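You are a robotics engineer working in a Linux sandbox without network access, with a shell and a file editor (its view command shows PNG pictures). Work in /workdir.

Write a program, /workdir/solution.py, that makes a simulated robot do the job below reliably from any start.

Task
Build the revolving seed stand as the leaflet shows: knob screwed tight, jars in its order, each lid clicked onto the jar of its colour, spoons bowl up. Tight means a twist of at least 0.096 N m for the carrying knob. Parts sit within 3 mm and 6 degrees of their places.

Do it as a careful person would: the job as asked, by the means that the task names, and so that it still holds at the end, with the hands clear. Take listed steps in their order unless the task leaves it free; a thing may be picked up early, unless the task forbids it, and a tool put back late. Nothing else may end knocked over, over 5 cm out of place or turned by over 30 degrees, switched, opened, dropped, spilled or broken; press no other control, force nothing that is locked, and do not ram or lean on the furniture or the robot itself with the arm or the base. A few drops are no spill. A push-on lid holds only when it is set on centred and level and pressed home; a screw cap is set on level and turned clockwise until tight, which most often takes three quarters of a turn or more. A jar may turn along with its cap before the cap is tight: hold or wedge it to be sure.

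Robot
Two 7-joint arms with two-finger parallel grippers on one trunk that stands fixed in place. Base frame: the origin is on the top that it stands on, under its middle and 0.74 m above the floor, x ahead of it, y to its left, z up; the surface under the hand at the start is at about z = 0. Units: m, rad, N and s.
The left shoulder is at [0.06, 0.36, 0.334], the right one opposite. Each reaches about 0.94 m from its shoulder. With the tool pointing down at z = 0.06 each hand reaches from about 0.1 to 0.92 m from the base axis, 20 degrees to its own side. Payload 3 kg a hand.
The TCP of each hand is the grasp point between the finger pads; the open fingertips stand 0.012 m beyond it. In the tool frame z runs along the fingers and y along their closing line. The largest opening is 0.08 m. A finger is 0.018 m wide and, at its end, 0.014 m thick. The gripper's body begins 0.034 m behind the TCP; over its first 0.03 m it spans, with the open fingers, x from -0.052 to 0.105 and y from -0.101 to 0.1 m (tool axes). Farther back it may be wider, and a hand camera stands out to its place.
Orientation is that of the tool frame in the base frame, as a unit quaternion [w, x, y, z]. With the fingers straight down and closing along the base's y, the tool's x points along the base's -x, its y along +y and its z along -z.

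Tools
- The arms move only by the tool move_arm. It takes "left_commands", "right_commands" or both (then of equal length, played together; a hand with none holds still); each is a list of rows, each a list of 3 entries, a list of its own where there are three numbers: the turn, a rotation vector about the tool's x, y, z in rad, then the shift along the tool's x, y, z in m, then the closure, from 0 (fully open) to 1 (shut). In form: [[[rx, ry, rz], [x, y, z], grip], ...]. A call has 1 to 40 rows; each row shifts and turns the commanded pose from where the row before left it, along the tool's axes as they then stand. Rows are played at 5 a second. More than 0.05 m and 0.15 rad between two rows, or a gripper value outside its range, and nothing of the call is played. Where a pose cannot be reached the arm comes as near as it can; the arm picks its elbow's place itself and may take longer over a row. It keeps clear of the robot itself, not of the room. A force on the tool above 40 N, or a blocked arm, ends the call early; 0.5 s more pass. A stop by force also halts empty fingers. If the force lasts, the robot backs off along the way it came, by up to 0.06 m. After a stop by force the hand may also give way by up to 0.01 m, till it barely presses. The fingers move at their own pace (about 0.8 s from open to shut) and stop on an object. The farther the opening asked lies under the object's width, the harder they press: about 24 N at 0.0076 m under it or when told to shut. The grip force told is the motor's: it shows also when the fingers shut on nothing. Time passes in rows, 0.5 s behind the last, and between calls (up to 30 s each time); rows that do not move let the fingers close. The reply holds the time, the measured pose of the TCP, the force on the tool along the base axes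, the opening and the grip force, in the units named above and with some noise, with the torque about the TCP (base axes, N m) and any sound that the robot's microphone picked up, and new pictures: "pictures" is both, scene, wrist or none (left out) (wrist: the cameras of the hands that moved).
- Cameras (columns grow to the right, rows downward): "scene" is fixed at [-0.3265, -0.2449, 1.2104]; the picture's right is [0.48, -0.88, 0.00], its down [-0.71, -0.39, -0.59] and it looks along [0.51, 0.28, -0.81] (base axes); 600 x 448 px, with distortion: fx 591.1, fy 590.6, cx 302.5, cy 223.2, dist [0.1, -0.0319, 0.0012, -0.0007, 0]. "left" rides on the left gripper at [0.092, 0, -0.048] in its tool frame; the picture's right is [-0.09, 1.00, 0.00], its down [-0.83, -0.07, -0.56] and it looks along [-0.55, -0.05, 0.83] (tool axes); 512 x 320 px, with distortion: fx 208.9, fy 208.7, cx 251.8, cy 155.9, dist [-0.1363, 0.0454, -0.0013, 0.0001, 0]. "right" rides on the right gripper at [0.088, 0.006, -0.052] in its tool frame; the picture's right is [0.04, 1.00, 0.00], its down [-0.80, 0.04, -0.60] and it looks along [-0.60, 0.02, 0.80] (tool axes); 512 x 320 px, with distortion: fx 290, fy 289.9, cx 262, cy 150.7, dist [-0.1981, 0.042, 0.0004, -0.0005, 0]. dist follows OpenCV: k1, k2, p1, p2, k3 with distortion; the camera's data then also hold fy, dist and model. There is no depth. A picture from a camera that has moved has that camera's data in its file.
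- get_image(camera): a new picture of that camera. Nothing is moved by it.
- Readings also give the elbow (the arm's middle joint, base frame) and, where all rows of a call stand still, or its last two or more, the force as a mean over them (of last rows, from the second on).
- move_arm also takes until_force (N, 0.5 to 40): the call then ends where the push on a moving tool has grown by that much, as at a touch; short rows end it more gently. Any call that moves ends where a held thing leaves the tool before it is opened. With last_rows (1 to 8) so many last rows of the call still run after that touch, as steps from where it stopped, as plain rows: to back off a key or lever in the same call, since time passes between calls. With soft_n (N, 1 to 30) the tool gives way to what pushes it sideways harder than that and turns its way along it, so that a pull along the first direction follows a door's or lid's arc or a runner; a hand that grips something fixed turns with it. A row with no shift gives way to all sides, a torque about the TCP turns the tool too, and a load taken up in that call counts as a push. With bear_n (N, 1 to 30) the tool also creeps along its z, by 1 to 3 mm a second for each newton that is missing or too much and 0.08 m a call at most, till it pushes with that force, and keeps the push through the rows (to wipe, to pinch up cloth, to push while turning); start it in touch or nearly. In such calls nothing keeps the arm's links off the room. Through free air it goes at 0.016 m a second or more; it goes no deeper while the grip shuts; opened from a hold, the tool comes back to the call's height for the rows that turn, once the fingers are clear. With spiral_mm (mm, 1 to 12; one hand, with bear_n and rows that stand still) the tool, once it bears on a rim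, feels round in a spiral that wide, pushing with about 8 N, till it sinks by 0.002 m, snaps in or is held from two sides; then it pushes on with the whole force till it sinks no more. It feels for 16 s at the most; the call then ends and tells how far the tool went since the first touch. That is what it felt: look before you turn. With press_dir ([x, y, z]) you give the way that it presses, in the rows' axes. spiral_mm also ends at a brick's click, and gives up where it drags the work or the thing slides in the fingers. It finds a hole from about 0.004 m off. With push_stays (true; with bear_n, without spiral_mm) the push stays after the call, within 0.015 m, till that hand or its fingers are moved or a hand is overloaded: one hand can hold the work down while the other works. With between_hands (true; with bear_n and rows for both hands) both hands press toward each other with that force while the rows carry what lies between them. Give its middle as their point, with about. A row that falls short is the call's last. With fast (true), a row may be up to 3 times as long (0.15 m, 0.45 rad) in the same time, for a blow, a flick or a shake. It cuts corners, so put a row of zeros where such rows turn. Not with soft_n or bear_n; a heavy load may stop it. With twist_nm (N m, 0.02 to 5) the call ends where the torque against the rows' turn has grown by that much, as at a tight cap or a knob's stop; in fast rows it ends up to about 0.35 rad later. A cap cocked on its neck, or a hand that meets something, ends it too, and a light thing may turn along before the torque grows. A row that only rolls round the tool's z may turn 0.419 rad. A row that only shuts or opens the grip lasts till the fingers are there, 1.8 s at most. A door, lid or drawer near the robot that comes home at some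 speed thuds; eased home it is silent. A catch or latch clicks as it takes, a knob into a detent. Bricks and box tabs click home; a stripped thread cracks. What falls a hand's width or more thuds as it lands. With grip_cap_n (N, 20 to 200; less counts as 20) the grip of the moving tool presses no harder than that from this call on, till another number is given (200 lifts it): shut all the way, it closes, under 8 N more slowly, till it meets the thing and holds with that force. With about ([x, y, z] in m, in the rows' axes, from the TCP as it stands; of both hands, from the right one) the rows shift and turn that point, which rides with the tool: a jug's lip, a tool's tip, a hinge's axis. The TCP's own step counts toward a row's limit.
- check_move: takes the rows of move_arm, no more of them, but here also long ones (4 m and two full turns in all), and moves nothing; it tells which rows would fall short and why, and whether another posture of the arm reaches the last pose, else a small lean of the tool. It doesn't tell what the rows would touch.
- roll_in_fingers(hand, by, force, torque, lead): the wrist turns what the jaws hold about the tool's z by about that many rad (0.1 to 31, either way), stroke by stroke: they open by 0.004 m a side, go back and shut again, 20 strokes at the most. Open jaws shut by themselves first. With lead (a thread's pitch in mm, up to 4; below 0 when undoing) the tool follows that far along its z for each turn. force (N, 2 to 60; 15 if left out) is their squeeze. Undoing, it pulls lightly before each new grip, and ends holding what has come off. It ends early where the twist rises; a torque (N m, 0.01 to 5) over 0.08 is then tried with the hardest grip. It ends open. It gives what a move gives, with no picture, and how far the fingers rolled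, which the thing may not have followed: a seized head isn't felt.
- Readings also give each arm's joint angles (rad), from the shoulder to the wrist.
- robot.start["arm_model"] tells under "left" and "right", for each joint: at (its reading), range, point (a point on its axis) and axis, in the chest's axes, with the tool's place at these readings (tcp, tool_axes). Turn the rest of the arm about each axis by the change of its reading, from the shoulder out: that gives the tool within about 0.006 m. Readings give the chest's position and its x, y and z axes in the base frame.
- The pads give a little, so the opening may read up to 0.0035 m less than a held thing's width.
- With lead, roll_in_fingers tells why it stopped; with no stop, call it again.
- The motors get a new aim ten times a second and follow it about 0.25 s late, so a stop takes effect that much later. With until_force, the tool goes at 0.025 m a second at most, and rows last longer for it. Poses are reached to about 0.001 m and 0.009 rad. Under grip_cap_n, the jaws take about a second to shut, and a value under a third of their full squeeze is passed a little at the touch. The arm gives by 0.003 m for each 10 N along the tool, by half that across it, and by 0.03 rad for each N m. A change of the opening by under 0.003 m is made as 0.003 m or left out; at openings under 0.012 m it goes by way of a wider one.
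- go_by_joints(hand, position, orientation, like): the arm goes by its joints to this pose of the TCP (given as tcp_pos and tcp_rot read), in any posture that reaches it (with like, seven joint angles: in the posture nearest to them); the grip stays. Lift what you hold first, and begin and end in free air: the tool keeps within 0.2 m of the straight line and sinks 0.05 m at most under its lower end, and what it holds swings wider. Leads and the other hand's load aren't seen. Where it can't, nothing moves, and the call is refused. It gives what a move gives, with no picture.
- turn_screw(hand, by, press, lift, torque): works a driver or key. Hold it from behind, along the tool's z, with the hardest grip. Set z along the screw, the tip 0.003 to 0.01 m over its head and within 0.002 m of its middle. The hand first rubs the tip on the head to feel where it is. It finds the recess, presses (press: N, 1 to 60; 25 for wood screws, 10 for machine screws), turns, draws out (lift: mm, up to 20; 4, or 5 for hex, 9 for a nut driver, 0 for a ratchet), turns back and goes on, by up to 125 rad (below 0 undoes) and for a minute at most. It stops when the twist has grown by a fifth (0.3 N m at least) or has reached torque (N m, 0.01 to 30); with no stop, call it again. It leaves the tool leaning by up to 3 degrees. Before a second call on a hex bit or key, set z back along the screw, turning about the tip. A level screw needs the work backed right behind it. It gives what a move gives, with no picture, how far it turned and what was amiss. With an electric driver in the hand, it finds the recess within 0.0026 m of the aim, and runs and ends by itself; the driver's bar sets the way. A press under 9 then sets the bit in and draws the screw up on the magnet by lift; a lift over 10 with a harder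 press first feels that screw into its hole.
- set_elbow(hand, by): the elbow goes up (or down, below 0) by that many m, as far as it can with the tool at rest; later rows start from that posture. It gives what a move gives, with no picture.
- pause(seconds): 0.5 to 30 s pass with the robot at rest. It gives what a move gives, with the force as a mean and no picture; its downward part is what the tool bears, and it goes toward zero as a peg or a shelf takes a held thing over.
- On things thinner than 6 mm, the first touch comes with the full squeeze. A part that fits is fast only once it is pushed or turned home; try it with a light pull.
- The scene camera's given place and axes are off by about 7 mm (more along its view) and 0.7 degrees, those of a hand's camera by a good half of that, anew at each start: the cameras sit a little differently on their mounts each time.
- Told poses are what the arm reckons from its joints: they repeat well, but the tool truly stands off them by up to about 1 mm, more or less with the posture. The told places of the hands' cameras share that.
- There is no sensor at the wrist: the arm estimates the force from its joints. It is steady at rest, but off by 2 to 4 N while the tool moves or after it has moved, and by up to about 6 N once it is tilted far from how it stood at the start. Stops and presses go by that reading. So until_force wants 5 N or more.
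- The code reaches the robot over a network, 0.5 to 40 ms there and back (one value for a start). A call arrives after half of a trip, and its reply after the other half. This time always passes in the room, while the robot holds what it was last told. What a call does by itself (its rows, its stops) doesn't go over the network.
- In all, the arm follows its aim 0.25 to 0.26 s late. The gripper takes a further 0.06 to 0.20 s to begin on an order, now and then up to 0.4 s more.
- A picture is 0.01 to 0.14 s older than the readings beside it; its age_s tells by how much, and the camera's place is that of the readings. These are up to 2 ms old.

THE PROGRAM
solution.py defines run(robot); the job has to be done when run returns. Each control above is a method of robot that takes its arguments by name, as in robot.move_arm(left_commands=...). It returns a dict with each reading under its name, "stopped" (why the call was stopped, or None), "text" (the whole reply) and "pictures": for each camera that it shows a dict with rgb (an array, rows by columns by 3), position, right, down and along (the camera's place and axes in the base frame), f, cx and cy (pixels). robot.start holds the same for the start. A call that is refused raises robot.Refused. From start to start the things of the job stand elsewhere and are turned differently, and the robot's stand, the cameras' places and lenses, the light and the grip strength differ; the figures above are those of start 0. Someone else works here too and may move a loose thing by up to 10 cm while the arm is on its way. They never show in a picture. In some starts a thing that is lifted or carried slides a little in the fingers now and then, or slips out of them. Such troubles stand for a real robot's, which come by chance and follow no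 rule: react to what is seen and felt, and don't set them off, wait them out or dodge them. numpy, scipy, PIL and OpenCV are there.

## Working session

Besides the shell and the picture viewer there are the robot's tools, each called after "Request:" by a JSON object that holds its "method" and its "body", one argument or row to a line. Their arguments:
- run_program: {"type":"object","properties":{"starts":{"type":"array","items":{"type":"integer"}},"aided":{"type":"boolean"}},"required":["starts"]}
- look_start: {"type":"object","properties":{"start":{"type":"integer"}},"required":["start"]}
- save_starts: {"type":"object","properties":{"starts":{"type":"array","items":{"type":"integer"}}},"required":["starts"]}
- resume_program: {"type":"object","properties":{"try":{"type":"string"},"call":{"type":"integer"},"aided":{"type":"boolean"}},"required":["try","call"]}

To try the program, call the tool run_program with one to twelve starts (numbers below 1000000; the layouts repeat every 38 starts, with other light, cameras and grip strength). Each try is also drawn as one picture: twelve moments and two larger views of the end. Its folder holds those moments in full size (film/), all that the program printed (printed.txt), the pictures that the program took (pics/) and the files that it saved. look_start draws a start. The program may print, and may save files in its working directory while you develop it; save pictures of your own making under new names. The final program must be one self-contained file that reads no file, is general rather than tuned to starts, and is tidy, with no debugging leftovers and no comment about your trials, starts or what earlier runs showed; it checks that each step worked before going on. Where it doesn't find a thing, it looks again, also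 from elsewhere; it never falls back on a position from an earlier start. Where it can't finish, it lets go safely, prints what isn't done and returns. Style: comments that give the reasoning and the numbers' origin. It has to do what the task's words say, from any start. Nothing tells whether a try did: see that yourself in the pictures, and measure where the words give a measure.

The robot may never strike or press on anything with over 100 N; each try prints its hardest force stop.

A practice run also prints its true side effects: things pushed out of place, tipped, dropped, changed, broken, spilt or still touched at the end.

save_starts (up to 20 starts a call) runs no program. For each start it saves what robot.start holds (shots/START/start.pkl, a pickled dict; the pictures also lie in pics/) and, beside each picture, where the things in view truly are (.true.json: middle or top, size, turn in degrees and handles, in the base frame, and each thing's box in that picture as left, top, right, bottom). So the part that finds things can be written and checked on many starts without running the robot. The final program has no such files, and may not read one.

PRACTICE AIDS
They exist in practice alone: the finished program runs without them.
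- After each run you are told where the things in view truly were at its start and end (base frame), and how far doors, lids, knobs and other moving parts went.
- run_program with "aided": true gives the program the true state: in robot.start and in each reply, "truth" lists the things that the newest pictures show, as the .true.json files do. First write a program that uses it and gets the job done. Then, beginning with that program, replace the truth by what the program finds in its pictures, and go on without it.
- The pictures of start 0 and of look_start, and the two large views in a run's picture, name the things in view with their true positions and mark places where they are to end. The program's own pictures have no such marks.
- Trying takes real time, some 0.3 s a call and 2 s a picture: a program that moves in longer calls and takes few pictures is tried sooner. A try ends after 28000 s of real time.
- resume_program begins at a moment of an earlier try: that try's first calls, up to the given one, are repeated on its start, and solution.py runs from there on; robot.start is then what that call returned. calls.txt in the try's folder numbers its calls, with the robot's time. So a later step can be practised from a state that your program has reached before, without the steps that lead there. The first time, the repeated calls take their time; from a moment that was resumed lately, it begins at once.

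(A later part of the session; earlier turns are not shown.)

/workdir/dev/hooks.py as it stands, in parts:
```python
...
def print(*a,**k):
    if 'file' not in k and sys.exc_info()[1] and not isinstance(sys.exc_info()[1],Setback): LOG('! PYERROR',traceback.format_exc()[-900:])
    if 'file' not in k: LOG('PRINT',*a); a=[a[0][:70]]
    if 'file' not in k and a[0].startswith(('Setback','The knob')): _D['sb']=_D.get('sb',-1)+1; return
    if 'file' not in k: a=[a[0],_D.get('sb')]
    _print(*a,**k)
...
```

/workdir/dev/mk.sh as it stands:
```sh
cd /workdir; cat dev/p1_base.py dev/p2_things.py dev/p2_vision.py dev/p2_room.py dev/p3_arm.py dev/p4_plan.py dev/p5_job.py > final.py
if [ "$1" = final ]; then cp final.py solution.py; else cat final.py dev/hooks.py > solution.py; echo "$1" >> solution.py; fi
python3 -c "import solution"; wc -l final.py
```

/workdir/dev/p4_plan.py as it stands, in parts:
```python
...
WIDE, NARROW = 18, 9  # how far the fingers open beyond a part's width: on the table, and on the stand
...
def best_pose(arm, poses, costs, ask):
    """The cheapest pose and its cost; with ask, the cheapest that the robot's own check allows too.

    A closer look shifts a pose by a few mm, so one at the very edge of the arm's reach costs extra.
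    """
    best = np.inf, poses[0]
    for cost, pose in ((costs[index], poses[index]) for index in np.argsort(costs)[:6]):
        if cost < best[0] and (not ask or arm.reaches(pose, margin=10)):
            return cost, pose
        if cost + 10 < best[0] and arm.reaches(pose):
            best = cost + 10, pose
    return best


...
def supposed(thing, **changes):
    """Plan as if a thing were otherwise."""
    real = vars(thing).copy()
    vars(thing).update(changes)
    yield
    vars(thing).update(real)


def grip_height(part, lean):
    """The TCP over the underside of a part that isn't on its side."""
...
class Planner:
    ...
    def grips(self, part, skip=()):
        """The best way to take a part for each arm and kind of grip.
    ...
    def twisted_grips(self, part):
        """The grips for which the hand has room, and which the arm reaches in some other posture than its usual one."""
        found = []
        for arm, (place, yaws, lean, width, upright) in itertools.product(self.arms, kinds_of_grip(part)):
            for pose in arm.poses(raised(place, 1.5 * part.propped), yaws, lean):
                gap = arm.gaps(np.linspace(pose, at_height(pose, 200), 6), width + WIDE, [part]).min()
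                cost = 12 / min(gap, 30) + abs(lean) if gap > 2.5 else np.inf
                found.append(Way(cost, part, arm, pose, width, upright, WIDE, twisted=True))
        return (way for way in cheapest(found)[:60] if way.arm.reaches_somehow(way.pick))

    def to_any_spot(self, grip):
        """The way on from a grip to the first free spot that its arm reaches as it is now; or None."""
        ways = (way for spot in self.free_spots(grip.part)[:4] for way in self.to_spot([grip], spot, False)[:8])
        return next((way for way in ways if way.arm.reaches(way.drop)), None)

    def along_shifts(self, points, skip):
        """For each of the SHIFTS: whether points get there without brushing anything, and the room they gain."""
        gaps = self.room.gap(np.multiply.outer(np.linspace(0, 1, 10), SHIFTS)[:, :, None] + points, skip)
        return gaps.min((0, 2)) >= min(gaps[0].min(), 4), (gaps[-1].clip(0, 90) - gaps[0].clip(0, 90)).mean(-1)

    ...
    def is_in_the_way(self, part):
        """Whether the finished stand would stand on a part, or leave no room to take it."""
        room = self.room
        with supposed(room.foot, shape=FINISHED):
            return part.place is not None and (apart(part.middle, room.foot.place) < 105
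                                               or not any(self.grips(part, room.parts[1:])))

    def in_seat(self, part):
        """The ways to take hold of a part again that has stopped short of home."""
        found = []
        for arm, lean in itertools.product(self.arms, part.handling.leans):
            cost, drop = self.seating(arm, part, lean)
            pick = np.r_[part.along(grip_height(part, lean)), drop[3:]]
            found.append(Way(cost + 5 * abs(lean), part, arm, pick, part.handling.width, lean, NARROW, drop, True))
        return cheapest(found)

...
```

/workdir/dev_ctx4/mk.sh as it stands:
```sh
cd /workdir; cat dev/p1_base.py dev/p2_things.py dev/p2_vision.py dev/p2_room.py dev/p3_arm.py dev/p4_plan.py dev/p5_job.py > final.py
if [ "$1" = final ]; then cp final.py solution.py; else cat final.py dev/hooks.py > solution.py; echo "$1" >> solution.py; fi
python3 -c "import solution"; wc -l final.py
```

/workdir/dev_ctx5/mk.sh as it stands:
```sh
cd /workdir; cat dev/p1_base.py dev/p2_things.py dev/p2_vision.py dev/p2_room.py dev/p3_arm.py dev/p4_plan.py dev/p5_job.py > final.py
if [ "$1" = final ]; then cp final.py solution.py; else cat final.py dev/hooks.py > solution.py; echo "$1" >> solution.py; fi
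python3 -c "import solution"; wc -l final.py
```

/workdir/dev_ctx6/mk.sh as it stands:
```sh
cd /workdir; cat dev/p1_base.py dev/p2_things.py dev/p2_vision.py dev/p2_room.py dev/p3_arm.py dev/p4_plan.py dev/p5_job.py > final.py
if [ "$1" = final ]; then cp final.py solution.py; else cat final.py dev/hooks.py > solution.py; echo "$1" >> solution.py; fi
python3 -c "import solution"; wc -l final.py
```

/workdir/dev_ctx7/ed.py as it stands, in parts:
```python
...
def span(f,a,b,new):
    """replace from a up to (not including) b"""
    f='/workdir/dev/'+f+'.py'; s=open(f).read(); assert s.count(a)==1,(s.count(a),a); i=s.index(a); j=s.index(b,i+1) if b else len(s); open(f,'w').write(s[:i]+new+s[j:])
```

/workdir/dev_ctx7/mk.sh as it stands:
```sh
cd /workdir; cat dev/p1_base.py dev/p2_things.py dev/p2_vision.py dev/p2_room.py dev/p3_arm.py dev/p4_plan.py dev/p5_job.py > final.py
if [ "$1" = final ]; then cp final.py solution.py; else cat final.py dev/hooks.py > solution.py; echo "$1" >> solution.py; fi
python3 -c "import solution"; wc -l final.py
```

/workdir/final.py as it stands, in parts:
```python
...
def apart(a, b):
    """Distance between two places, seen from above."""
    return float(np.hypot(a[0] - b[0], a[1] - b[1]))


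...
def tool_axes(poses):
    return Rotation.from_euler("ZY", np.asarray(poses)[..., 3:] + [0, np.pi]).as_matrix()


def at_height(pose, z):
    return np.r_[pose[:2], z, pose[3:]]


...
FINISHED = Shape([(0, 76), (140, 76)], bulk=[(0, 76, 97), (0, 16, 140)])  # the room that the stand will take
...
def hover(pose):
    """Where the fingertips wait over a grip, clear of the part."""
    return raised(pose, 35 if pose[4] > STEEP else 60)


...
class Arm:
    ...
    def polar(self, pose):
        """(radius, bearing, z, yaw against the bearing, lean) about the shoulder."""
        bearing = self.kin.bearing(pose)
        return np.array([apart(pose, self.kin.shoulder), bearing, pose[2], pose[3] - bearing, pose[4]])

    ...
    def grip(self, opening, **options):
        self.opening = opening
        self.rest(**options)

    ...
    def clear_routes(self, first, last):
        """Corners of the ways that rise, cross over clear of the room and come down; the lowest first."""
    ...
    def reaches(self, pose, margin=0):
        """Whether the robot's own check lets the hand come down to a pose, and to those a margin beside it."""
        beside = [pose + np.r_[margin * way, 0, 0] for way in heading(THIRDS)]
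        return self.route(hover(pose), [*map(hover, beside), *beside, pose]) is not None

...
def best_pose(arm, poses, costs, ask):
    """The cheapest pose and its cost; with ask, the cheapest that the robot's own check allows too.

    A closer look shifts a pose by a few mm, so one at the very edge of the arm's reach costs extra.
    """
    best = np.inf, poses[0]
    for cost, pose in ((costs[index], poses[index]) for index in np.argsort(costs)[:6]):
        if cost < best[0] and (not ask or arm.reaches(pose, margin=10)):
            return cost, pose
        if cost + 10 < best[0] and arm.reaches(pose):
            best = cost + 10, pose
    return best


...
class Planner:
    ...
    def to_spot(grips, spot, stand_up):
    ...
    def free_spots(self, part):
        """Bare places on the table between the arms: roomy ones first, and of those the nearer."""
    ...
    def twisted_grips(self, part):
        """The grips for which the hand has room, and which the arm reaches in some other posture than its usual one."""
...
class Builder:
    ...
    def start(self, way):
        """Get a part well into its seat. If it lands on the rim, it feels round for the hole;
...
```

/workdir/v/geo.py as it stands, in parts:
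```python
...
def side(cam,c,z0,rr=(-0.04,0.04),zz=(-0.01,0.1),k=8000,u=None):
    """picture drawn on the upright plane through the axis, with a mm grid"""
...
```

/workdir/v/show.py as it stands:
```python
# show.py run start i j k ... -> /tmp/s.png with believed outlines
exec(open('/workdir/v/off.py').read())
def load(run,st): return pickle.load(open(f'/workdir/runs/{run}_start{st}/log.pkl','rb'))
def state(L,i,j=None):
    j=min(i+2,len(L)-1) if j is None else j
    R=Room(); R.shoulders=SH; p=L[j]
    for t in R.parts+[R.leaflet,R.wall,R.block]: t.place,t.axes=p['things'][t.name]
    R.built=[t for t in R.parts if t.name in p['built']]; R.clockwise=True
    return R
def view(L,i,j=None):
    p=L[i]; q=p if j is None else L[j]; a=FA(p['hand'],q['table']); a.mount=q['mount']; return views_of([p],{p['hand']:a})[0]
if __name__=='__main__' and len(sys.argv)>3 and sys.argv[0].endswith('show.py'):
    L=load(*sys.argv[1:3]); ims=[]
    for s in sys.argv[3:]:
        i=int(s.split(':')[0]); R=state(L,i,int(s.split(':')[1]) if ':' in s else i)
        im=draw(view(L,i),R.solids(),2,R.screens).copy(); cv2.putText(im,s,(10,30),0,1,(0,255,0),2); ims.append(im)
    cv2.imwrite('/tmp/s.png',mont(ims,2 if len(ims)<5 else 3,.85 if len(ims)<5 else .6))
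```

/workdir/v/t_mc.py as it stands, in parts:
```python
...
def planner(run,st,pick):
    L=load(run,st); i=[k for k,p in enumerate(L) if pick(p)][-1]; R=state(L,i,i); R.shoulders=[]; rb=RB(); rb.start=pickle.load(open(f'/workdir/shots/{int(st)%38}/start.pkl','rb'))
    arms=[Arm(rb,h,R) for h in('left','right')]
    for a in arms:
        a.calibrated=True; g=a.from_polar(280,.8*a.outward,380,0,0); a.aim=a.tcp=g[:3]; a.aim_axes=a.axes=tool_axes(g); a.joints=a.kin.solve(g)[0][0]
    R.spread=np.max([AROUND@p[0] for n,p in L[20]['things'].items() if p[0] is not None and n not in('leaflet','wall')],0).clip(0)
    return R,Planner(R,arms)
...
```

Request:
{"method": "run_program", "body": {
  "starts": [32,35],
  "aided": true
}}

```text
start 32: the program crashed; ended at 277 s after 729 calls; force stops 0; side effects: none; picture: runs/044_start32/film.png
truly, at the start (base frame, m): iron stand foot middle [0.365, 0.084, 0.039], turned -107.0 degrees; thrust bearing middle [0.067, -0.09, -0.002], turned -172.0 degrees; turning dish middle [0.295, 0.423, 0.002], turned -106.0 degrees; spacer sleeve middle [0.215, 0.149, 0.001], turned 178.0 degrees; jar plate middle [0.475, 0.209, 0.003], turned 147.0 degrees; green seed jar middle [0.469, 0.044, 0.024], turned -25.0 degrees; yellow seed jar middle [0.259, -0.286, 0.024], turned 143.0 degrees; pink seed jar middle [0.282, 0.185, 0.024], turned 27.0 degrees; seed spoon middle [0.266, -0.038, 0.052], turned -117.0 degrees; seed spoon middle [0.241, -0.083, 0.052], turned -145.0 degrees; seed spoon middle [0.222, -0.128, 0.052], turned -117.0 degrees; carrying knob middle [0.112, 0.086, 0.007], turned 84.0 degrees; green jar lid middle [0.335, -0.167, -0.001], turned -134.0 degrees; yellow jar lid middle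 [-0.047, -0.082, -0.001], turned -127.0 degrees; pink jar lid middle [0.18, 0.191, -0.001], turned 28.0 degrees; leaflet middle [0.576, -0.066, 0.126], turned -121.0 degrees
truly, at the end (base frame, m): iron stand foot middle [0.365, 0.084, 0.039], turned -107.0 degrees; turning dish middle [0.295, 0.423, 0.002], turned -106.0 degrees; spacer sleeve middle [0.215, 0.149, 0.001], turned 178.0 degrees; jar plate middle [0.475, 0.209, 0.003], turned 147.0 degrees; green seed jar middle [0.469, 0.044, 0.024], turned -25.0 degrees; yellow seed jar middle [0.259, -0.286, 0.024], turned 143.0 degrees; pink seed jar middle [0.282, 0.185, 0.024], turned 27.0 degrees; seed spoon middle [0.222, -0.128, 0.052], turned -117.0 degrees; green jar lid middle [0.335, -0.167, -0.001], turned -134.0 degrees; pink jar lid middle [0.18, 0.191, -0.001], turned 28.0 degrees; steel canister lid middle [0.339, -0.519, 0.093], turned 162.0 degrees; steel canister middle [0.338, -0.52, 0.046], turned 162.0 degrees
Traceback (most recent call last):
  File "solution.py", line 2115, in run
    try: _run(_Robot(robot))
         ~~~~^^^^^^^^^^^^^^^
  File "solution.py", line 2127, in _run
    b.carry_out(b.planner.ways(part,next_up=False))
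    ~~~~~~~~~~~^^^^^^^^^^^^^^^^^^^^^^^^^^^^^^^^^^^^
  File "solution.py", line 1919, in carry_out
    raise Setback(f"no hand can go on with the {self.room.next_part.name}")
<run_path>.Setback: no hand can go on with the foot

start 35: the program crashed; ended at 220 s after 422 calls; force stops 0; side effects: none; picture: runs/044_start35/film.png
truly, at the start (base frame, m): iron stand foot middle [0.33, -0.024, 0.046], turned -44.0 degrees; thrust bearing middle [0.265, 0.167, 0.005], turned 165.0 degrees; turning dish middle [0.467, 0.144, 0.009], turned -96.0 degrees; spacer sleeve middle [0.201, 0.12, 0.008], turned -72.0 degrees; jar plate middle [0.41, 0.37, 0.01], turned 94.0 degrees; green seed jar middle [0.235, -0.341, 0.031], turned 71.0 degrees; yellow seed jar middle [0.134, -0.238, 0.031], turned -133.0 degrees; pink seed jar middle [0.468, -0.007, 0.031], turned -69.0 degrees; seed spoon middle [0.451, -0.169, 0.059], turned -103.0 degrees; seed spoon middle [0.44, -0.217, 0.059], turned -103.0 degrees; seed spoon middle [0.429, -0.266, 0.059], turned -103.0 degrees; carrying knob middle [0.124, 0.241, 0.014], turned 40.0 degrees; green jar lid middle [0.332, -0.232, 0.006], turned -173.0 degrees; yellow jar lid middle [0.077, 0.142, 0.006], turned -15.0 degrees; pink jar lid middle [0.039, -0.236, 0.006], turned 3.0 degrees; steel canister lid middle [0.564, -0.554, 0.1], turned -180.0 degrees
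truly, at the end (base frame, m): iron stand foot middle [0.33, -0.024, 0.046], turned -44.0 degrees; thrust bearing middle [0.265, 0.167, 0.005], turned 165.0 degrees; turning dish middle [0.467, 0.144, 0.009], turned -96.0 degrees; spacer sleeve middle [0.201, 0.12, 0.008], turned -72.0 degrees; jar plate middle [0.41, 0.37, 0.01], turned 94.0 degrees; green seed jar middle [0.235, -0.341, 0.031], turned 71.0 degrees; yellow seed jar middle [0.333, 0.154, 0.031], turned -162.0 degrees; pink seed jar middle [0.468, -0.007, 0.031], turned -69.0 degrees; seed spoon middle [0.451, -0.169, 0.059], turned -103.0 degrees; seed spoon middle [0.44, -0.217, 0.059], turned -103.0 degrees; seed spoon middle [0.429, -0.266, 0.059], turned -103.0 degrees; carrying knob middle [0.124, 0.241, 0.014], turned 40.0 degrees; green jar lid middle [0.332, -0.232, 0.006], turned -173.0 degrees; yellow jar lid middle [0.077, 0.142, 0.006], turned -15.0 degrees; pink jar lid middle [0.039, -0.236, 0.006], turned 3.0 degrees; spoon block middle [0.438, -0.216, 0.016], turned -103.0 degrees
Traceback (most recent call last):
  File "solution.py", line 2115, in run
    try: _run(_Robot(robot))
         ~~~~^^^^^^^^^^^^^^^
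  File "solution.py", line 2127, in _run
    b.carry_out(b.planner.ways(part,next_up=False))
    ~~~~~~~~~~~^^^^^^^^^^^^^^^^^^^^^^^^^^^^^^^^^^^^
  File "solution.py", line 1927, in carry_out
    self.take(way)
    ~~~~~~~~~^^^^^
  File "solution.py", line 2052, in g
    try: r=f(self,*a,**k)
           ~^^^^^^^^^^^^^
  File "solution.py", line 1715, in take
    arm.line(raised(hover(above), -8))
    ~~~~~~~~^^^^^^^^^^^^^^^^^^^^^^^^^^
  File "solution.py", line 1051, in line
    return self.play(np.linspace(start, goal, int(count) + 2)[1:], **options)
           ~~~~~~~~~^^^^^^^^^^^^^^^^^^^^^^^^^^^^^^^^^^^^^^^^^^^^^^^^^^^^^^^^^
  File "solution.py", line 1043, in play
    if self.send(rows, **options):
       ~~~~~~~~~^^^^^^^^^^^^^^^^^
  File "solution.py", line 1035, in send
    raise Setback(f"the {self.side} arm {why.split(';')[0]}")
<run_path>.Setback: the right arm out of reach
```

```bash
cd /workdir && for s in 32 35; do grep -E '= | ! |Error|cpu|see_p' runs/044_start$s/log.txt | cut -c1-200; done
```

```text
 113  173.3 ! go_by_joints left [-2.68  1.47  2.38  2.63 -0.8   1.84  0.9 ] clock: 173.3
 380  228.5 ! go_by_joints right [ 1.38  0.18 -0.41  2.24  0.11  0.73 -0.08] clock: 228.5
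 645  245.1 ! go_by_joints right [-0.79 -0.92 -0.01  2.73 -0.01  1.33  0.  ] clock: 245.1
 663  254.1 ! go_by_joints right [ 2.27 -0.35 -0.01  2.85  2.43 -0.29 -2.06] clock: 254.1
 668  265.8 ! go_by_joints right [-0.79 -0.92 -0.01  2.73 -0.01  1.33  0.01] clock: 265.8
 686  273.4 ! go_by_joints right [ 2.08 -0.28  0.29  2.84  2.37 -0.35 -1.63] clock: 273.4
 725  274.3 ! CRASH Traceback (most recent call last):
 725  274.3 < cpu 63
 272  110.2 > take === yellow jar left [ 137.7 -233.7   57.     0.8    0.8] -> [339.  156.   57.    0.3   0.8] seat=False
 285  126.3  < see_part 0.47 yellow jar[ 135.6 -238.5    0. ]t0.0 err[ 1.7 -0.5  0.5]T0
 408  209.6 > take === pink lid right [  37.1 -229.4   16.3    1.6    0.8] -> [ 378.  -183.    16.3    2.9    0.8] seat=False
 421  219.5  < see_part 0.67 pink lid[  38.2 -235.4   -0. ]t0.0 err[-0.8  0.6 -0.8]T0
 422  220.2  ! take the right arm out of reach score 0.67 pink lid[  38.2 -235.4   -0. ]t0.0 err[-0.8  0.6 -0.8]T0
 422  220.2 ! CRASH Traceback (most recent call last):
 422  220.2 < cpu 35
```

```bash
cd /workdir && cat > v/ck.sh <<'E'
# ck.sh run start from to : condensed log with checks
awk -v a=$3 -v b=$4 '$1+0>=a && $1+0<=b' /workdir/runs/$1_start$2/log.txt | sed -E 's/  */ /g; s/check (l|r)[a-z]* hand would fall short: (row [0-9]+)(, [0-9]+)*/\1 \3/; s/the arm would meet//; s/ \(1 is at the shoulder\)//; s/ m and / /; s/rad; another posture.*/A/; s/rad; no clear posture.*/NO/' | cut -c1-150
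E
sh v/ck.sh 044 32 644 690; echo; sh v/ck.sh 044 35 408 423
```

```text
 644 229.4 r  (row 1:  the robot's body; short by 0.556 2.199 A
 645 245.1 ! go_by_joints right [-0.79 -0.92 -0.01 2.73 -0.01 1.33 0. ] clock: 245.1
 647 245.1 r , 28 (row 6: joint 1, 6, 7 at its end; short by 0.016 0.07 A
 648 245.1 r , 28 (row 11: joint 6, 7 at its end; short by 0.005 0.122 A
 649 245.1 r , 30 (row 7: joint 1, 6, 7 at its end; short by 0.018 0.087 A
 650 245.1 r , 29 (row 11: joint 6, 7 at its end; short by 0.003 0.052 A
 651 245.1 r , 33 (row 7: joint 5, 6, 7 at its end; short by 0.02 0.087 A
 652 245.1 r , 31 (row 11: joint 5, 6, 7 at its end; short by 0.003 0.07 A
 653 245.1 r , 36 (row 3: joint 5, 6 at its end; short by 0.025 0.0 A
 654 245.1 r , 32 (row 2: joint 5, 6 at its end; short by 0.032 0.0 A
 655 245.1 r , 24 (row 2: joint 5, 6 at its end; short by 0.04 0.0 A
 656 245.1 r , 34 (row 2: joint 5, 6 at its end; short by 0.085 0.0 A
 657 245.1 r , 38 (row 19: joint 6 at its end; short by 0.012 0.122 A
 658 245.1 r , 24 (row 11: joint 5, 6 at its end; short by 0.007 0.07 A
 659 245.1 r , 25 (row 10: joint 5, 6 at its end; short by 0.013 0.122 A
 660 245.1 r , 27 (row 2: joint 5, 6 at its end; short by 0.025 0.0 A
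 661 245.1 r , 29 (row 2: joint 5, 6 at its end; short by 0.04 0.0 A
 662 246.3 . r 1 [-47. -86. 193.7] F [-1. -1. 3.] M -0.03 w 80.0 0.0 
 663 254.1 ! go_by_joints right [ 2.27 -0.35 -0.01 2.85 2.43 -0.29 -2.06] clock: 254.1
 665 255.0 . r 2 [ 255. -560.9 373.5] F [-0. -0. -0.] M -0.07 w 80.0 0.0 
 666 255.0 l  (row 1: joint 2, 4 at its end; short by 0.667 0.733 A
 667 255.0 r  (row 1: joint 2, 4 at its end; short by 0.539 1.92 A
 668 265.8 ! go_by_joints right [-0.79 -0.92 -0.01 2.73 -0.01 1.33 0.01] clock: 265.8
 670 265.8 r , 30 (row 3:  the robot's body; short by 0.011 0.07 A
 671 265.8 r , 29 (row 12: joint 6, 7 at its end; short by 0.005 0.122 A
 672 265.8 r , 32 (row 8: joint 6, 7 at its end; short by 0.003 0.017 A
 673 265.8 r , 30 (row 12: joint 6, 7 at its end; short by 0.002 0.052 A
 674 265.8 r , 35 (row 8: joint 5, 6, 7 at its end; short by 0.006 0.035 A
 675 265.8 r , 32 (row 13: joint 5, 6, 7 at its end; short by 0.012 0.279 A
 676 265.8 r , 38 (row 3: joint 5, 6 at its end; short by 0.035 0.0 rad; another
 677 265.8 r , 33 (row 2: joint 5, 6 at its end; short by 0.042 0.0 A
 678 265.8 r , 25 (row 2: joint 5, 6 at its end; short by 0.06 0.0 A
 679 265.8 r , 36 (row 2: joint 5, 6 at its end; short by 0.023 0.0 rad; another post
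 680 265.8 r , 36 (row 17: joint 6 at its end; short by 0.012 0.105 A
 681 265.8 r , 38 (row 19: joint 5, 6 at its end; short by 0.008 0.07 A
 682 265.8 r , 24 (row 9: joint 5, 6 at its end; short by 0.023 0.192 A
 683 265.8 r , 26 (row 2: joint 5, 6 at its end; short by 0.035 0.0 A
 684 265.8 r , 28 (row 2: joint 5, 6 at its end; short by 0.06 0.0 A
 685 267.1 . r 1 [-46.9 -85.6 193.4] F [-2. -2. 3.] M -0.1 w 80.0 0.0 
 686 273.4 ! go_by_joints right [ 2.08 -0.28 0.29 2.84 2.37 -0.35 -1.63] clock: 273.4
 688 274.3 . r 2 [ 255.2 -560.9 373.4] F [-1. 0. 0.] M -0.01 w 80.0 0.1 
 689 274.3 l  (row 1:  the robot's body; short by 0.658 1.798 A
 690 274.3 r  (row 1:  the robot's body; short by 0.527 0.698 NO

 408 209.6 > take === pink lid right [ 37.1 -229.4 16.3 1.6 0.8] -> [ 378. -183. 16.3 2.9 0.8] seat=False
 409 209.6 r , 18 (row 17:  the robot's body; short by 0.007 0.0 NO
 410 209.6 r , 26 (row 25:  the robot's body; short by 0.007 0.0 NO
 411 209.6 r , 27 (row 26:  the robot's body; short by 0.01 0.0 NO
 412 209.6 r , 23 (row 22:  the robot's body; short by 0.009 0.0 NO
 413 209.6 r , 18 (row 14:  the robot's body; short by 0.026 0.0 NO
 414 209.6 r , 25 (row 21:  the robot's body; short by 0.026 0.0 NO
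 415 209.6 r , 26 (row 22:  the robot's body; short by 0.026 0.0 NO
 417 218.6 . r 35 [ 72.2 -230.8 50.3] F [0. 0. 0.] M 0.12 w 64.1 0.0 
 418 218.6 . pic 27
 420 219.5 . r 2 [ 37.3 -230.2 50.7] F [ 2. 0. -0.] M 0.04 w 64.1 0.0 
 421 219.5 . pic 28
 421 219.5 < see_part 0.67 pink lid[ 38.2 -235.4 -0. ]t0.0 err[-0.8 0.6 -0.8]T0
 422 220.2 . r 1 [ 37.3 -230.4 48.5] F [2. 1. 1.] M 0.01 w 64.1 0.0 right hand out of reach, approached as far as the arm can: row 1 (row 1:  the robo
 422 220.2 ! take the right arm out of reach score 0.67 pink lid[ 38.2 -235.4 -0. ]t0.0 err[-0.8 0.6 -0.8]T0
 422 220.2 ! CRASH Traceback (most recent call last):
 422 220.2 < cpu 35
```

```bash
cd /workdir && sed -n 1,25p v/t_mc.py | cut -c1-220; cat > v/t_tw.py <<'E'
import sys,pickle; sys.path.insert(0,'/workdir')
from final import *
np.set_printoptions(precision=2,suppress=True,linewidth=200)
class R:
    def check_move(s,**k): return {'text':'ok'}
r=R(); r.start=pickle.load(open(f'/workdir/shots/32/start.pkl','rb')); b=Builder(r); rm=b.room
p=pickle.load(open('/workdir/runs/044_start32/log.pkl','rb'))[-1]
for t in rm.parts+[rm.leaflet,rm.wall,rm.block]: t.place,t.axes=p['things'][t.name]
rm.spread=p['spread']
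W=list(b.planner.twisted_grips(rm.lids[2])); print([(w.arm.side[0],w.pick[3:].round(2).tolist()) for w in W][:14])
w=[w for w in W if w.arm.side=='right' and w.pick[4]==-.45 and 1<w.pick[3]<2][0]; a=w.arm
a.twisted=True; a.aim=a.tcp=at_height(w.pick,200)[:3]; a.aim_axes=a.axes=tool_axes(w.pick); a.joints=np.array([2.08,-0.28,0.29,2.84,2.37,-0.35,-1.63]); print(a.pose,a.polar(a.pose))
for spot in b.planner.free_spots(w.part)[:4]:
    for x in b.planner.to_spot([w],spot,False)[:8]:
        print(a.polar(x.drop),[(len(c),int(c[1][2]),int(c[2][0])) for c in a.clear_routes(a.pose,hover(x.drop))])
E
OMP_NUM_THREADS=1 python3 v/t_tw.py 2>&1 | tail -36 | cut -c1-250
```

```text
# Monte Carlo: can a lying spoon be recovered?
exec(open('/workdir/v/show.py').read().split("if __name__")[0]); exec(compile(open('/workdir/dev/p4_plan.py').read(),'/workdir/dev/p4_plan.py','exec'))
class RB:
    def check_move(s,**k): return {'text':'ok'}
def planner(run,st,pick):
    L=load(run,st); i=[k for k,p in enumerate(L) if pick(p)][-1]; R=state(L,i,i); R.shoulders=[]; rb=RB(); rb.start=pickle.load(open(f'/workdir/shots/{int(st)%38}/start.pkl','rb'))
    arms=[Arm(rb,h,R) for h in('left','right')]
    for a in arms:
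        a.calibrated=True; g=a.from_polar(280,.8*a.outward,380,0,0); a.aim=a.tcp=g[:3]; a.aim_axes=a.axes=tool_axes(g); a.joints=a.kin.solve(g)[0][0]
    R.spread=np.max([AROUND@p[0] for n,p in L[20]['things'].items() if p[0] is not None and n not in('leaflet','wall')],0).clip(0)
    return R,Planner(R,arms)
def solve(R,P,t,steps=7):
    o=[]
    for _ in range(steps):
        w=next(P.ways(t),None)
        if w is None: return o+['FAIL']
        o.append(('S' if w.to_seat else 'M' if w.part in R.built else 'r' if w.width else 'd')+f'{w.pick[4]:.1f}'+('' if w.part is t else w.part.name))
        if w.to_seat: return o
        if w.part in R.built:
            for b in R.built: b.move(w.drop[:3]-w.pick[:3],np.eye(3),0)
        else: w.part.become(w.carried(w.drop).come_to_rest())
    return o+['LONG']
if __name__=='__main__' and sys.argv[0].endswith('t_mc.py'):
  for a in sys.argv[2:]:
    run,st,k=(a+'_14').split('_')[:3]; k=int(k); rng=np.random.default_rng(int(st)); R,P=planner(run,st,lambda p:len(p['built'])==k); t=R.parts[k]; src=R.block.place if k>11 else R.foot.place; n=0; out=[]; t0=time.time()
[('l', [-4.71, -0.45]), ('r', [1.57, -0.45]), ('l', [-4.45, -0.45]), ('r', [1.83, -0.45]), ('l', [-1.31, 0.72]), ('r', [4.97, 0.72])]
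[-48.59 -82.21 200.     1.57  -0.45] [298.39   1.94 200.    -0.37  -0.45]
[381.84   0.79  16.22   2.88  -0.45] [(4, 200, 381), (6, 200, 248), (4, 215, 381), (6, 215, 248), (4, 260, 381), (6, 260, 248), (4, 320, 381), (6, 320, 248), (4, 380, 381), (6, 380, 248)]
[412.6    0.71  16.22  -1.76  -0.45] [(6, 200, 248), (6, 215, 248), (6, 260, 248), (6, 320, 248), (6, 380, 248)]
```

```bash
cd /workdir && python3 - <<'E'
import sys; sys.path.insert(0,'/workdir/dev'); from ed import *
span('p4_plan','''        if cost < best[0] and (not ask''','''    return best
''','''        for margin, extra in ((10, 0), (3, 10), (0, 30)):
            if cost + extra < best[0] and (not ask or arm.reaches(pose, margin)):
                best = cost + extra, pose
''')
span('p4_plan','''        """The way on from a grip to the first''','''    def along_shifts''','''        """The way on from such a grip to a free spot, with as little turning of the wrist as may be; or None."""
        arm = grip.arm
        ways = [way for spot in self.free_spots(grip.part) for way in self.to_spot([grip], spot, False)]
        ways.sort(key=lambda way: abs(arm.polar(way.drop) - arm.polar(way.pick))[3])
        return next((way for way in ways[:12] if arm.reaches(way.drop)), None)

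''')
sub('p4_plan','at_height(pose, 200), 6), width + WIDE, [part])','at_height(pose, 200), 6), width + NARROW, [part])')
sub('p4_plan','width, upright, WIDE, twisted=True))','width, upright, twisted=True))')
span('p4_plan','''        room = self.room
        with supposed(room.foot, shape=FINISHED):''','''    def in_seat''','''        room = self.room
        distance = np.inf if part.place is None else apart(part.middle, room.foot.place)
        with supposed(room.foot, shape=FINISHED):
            return distance < 105 or distance < 260 and not any(self.grips(part, room.parts[1:]))

''')
sub('p4_plan','''    vars(thing).update(changes)
    yield
    vars(thing).update(real)
''','''    vars(thing).update(changes)
    try:
        yield
    finally:
        vars(thing).update(real)
''')
E
sed -n '/^def best_pose/,/return best/p' dev/p4_plan.py; sed -i 's/free_spots(w.part)\[:4\]/free_spots(w.part)/' v/t_tw.py; sh dev/mk.sh ""; OMP_NUM_THREADS=1 python3 v/t_tw.py 2>&1 | tail -36 | cut -c1-100
```

```text
def best_pose(arm, poses, costs, ask):
    """The cheapest pose and its cost; with ask, the cheapest that the robot's own check allows too.

    A closer look shifts a pose by a few mm, so one at the very edge of the arm's reach costs extra.
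    """
    best = np.inf, poses[0]
    for cost, pose in ((costs[index], poses[index]) for index in np.argsort(costs)[:6]):
        for margin, extra in ((10, 0), (3, 10), (0, 30)):
            if cost + extra < best[0] and (not ask or arm.reaches(pose, margin)):
                best = cost + extra, pose
    return best
2009 final.py
[740.78   1.13  16.22   0.18  -0.45] [(6, 200, 248), (6, 215, 248), (6, 260, 248), (6, 320, 248), (6
[740.78   1.13  16.22  -0.6   -0.45] [(6, 200, 248), (6, 215, 248), (6, 260, 248), (6, 320, 248), (6
[740.78   1.13  16.22  -0.87  -0.45] [(6, 200, 248), (6, 215, 248), (6, 260, 248), (6, 320, 248), (6
[740.78   1.13  16.22  -1.13  -0.45] [(6, 200, 248), (6, 215, 248), (6, 260, 248), (6, 320, 248), (6
[740.78   1.13  16.22   2.01  -0.45] [(6, 200, 248), (6, 215, 248), (6, 260, 248), (6, 320, 248), (6
[740.78   1.13  16.22   2.28  -0.45] [(6, 200, 248), (6, 215, 248), (6, 260, 248), (6, 320, 248), (6
[740.78   1.13  16.22   3.06  -0.45] [(6, 200, 248), (6, 215, 248), (6, 260, 248), (6, 320, 248), (6
[695.04   1.12  16.22  -1.12  -0.45] [(6, 200, 248), (6, 215, 248), (6, 260, 248), (6, 320, 248), (6
[695.04   1.12  16.22   2.55  -0.45] [(6, 200, 248), (6, 215, 248), (6, 260, 248), (6, 320, 248), (6
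[695.04   1.12  16.22   2.81  -0.45] [(6, 200, 248), (6, 215, 248), (6, 260, 248), (6, 320, 248), (6
[695.04   1.12  16.22  -0.85  -0.45] [(6, 200, 248), (6, 215, 248), (6, 260, 248), (6, 320, 248), (6
[695.04   1.12  16.22   3.34  -0.45] [(6, 200, 248), (6, 215, 248), (6, 260, 248), (6, 320, 248), (6
[695.04   1.12  16.22   3.07  -0.45] [(6, 200, 248), (6, 215, 248), (6, 260, 248), (6, 320, 248), (6
[778.2    1.11  16.22  -0.06  -0.45] [(6, 200, 248), (6, 215, 248), (6, 260, 248), (6, 320, 248), (6
[778.2    1.11  16.22   0.2   -0.45] [(6, 200, 248), (6, 215, 248), (6, 260, 248), (6, 320, 248), (6
[778.2    1.11  16.22  -0.32  -0.45] [(6, 200, 248), (6, 215, 248), (6, 260, 248), (6, 320, 248), (6
[778.2    1.11  16.22  -0.58  -0.45] [(6, 200, 248), (6, 215, 248), (6, 260, 248), (6, 320, 248), (6
[778.2    1.11  16.22  -0.85  -0.45] [(6, 200, 248), (6, 215, 248), (6, 260, 248), (6, 320, 248), (6
[434.83   1.28  16.22   0.29  -0.45] [(6, 200, 248), (6, 215, 248), (6, 260, 248), (6, 320, 248), (6
[434.83   1.28  16.22  -0.5   -0.45] [(6, 200, 248), (6, 215, 248), (6, 260, 248), (6, 320, 248), (6
[434.83   1.28  16.22  -2.33  -0.45] [(6, 200, 248), (6, 215, 248), (6, 260, 248), (6, 320, 248), (6
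[434.83   1.28  16.22   2.64  -0.45] [(6, 200, 248), (6, 215, 248), (6, 260, 248), (4, 320, 434), (6
[434.83   1.28  16.22   0.02  -0.45] [(6, 200, 248), (6, 215, 248), (6, 260, 248), (6, 320, 248), (6
[434.83   1.28  16.22  -1.28  -0.45] [(6, 200, 248), (6, 215, 248), (6, 260, 248), (6, 320, 248), (6
[434.83   1.28  16.22  -0.24  -0.45] [(6, 200, 248), (6, 215, 248), (6, 260, 248), (6, 320, 248), (6
[434.83   1.28  16.22   1.6   -0.45] [(6, 200, 248), (6, 215, 248), (6, 260, 248), (6, 320, 248), (4
[416.83   1.17  16.22  -2.22  -0.45] [(6, 200, 248), (6, 215, 248), (6, 260, 248), (6, 320, 248), (6
[416.83   1.17  16.22  -1.17  -0.45] [(6, 200, 248), (6, 215, 248), (6, 260, 248), (6, 320, 248), (6
[416.83   1.17  16.22   3.28  -0.45] [(6, 200, 248), (6, 215, 248), (4, 260, 416), (6, 260, 248), (4
[804.27   1.07  16.22  -0.28  -0.45] [(6, 200, 248), (6, 215, 248), (6, 260, 248), (6, 320, 248), (6
[804.27   1.07  16.22  -0.55  -0.45] [(6, 200, 248), (6, 215, 248), (6, 260, 248), (6, 320, 248), (6
[804.27   1.07  16.22  -0.81  -0.45] [(6, 200, 248), (6, 215, 248), (6, 260, 248), (6, 320, 248), (6
[804.27   1.07  16.22  -0.02  -0.45] [(6, 200, 248), (6, 215, 248), (6, 260, 248), (6, 320, 248), (6
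[822.49   1.11  16.22  -0.07  -0.45] [(6, 200, 248), (6, 215, 248), (6, 260, 248), (6, 320, 248), (6
[822.49   1.11  16.22  -0.33  -0.45] [(6, 200, 248), (6, 215, 248), (6, 260, 248), (6, 320, 248), (6
[822.49   1.11  16.22  -0.59  -0.45] [(6, 200, 248), (6, 215, 248), (6, 260, 248), (6, 320, 248), (6
```

```bash
cd /workdir && python3 - <<'E'
import sys; sys.path.insert(0,'/workdir/dev'); from ed import *
span('p4_plan','''        for margin, extra in ((10, 0)''','''    return best
''','''        if cost < best[0] and (not ask or arm.reaches(pose, margin=10)):
            return cost, pose
        if cost + 10 < best[0] and arm.reaches(pose):
            cost += 10 if arm.reaches(pose, margin=3) else 30
            best = (cost, pose) if cost < best[0] else best
''')
E
sh dev/mk.sh ""
```

```text
2011 final.py
```

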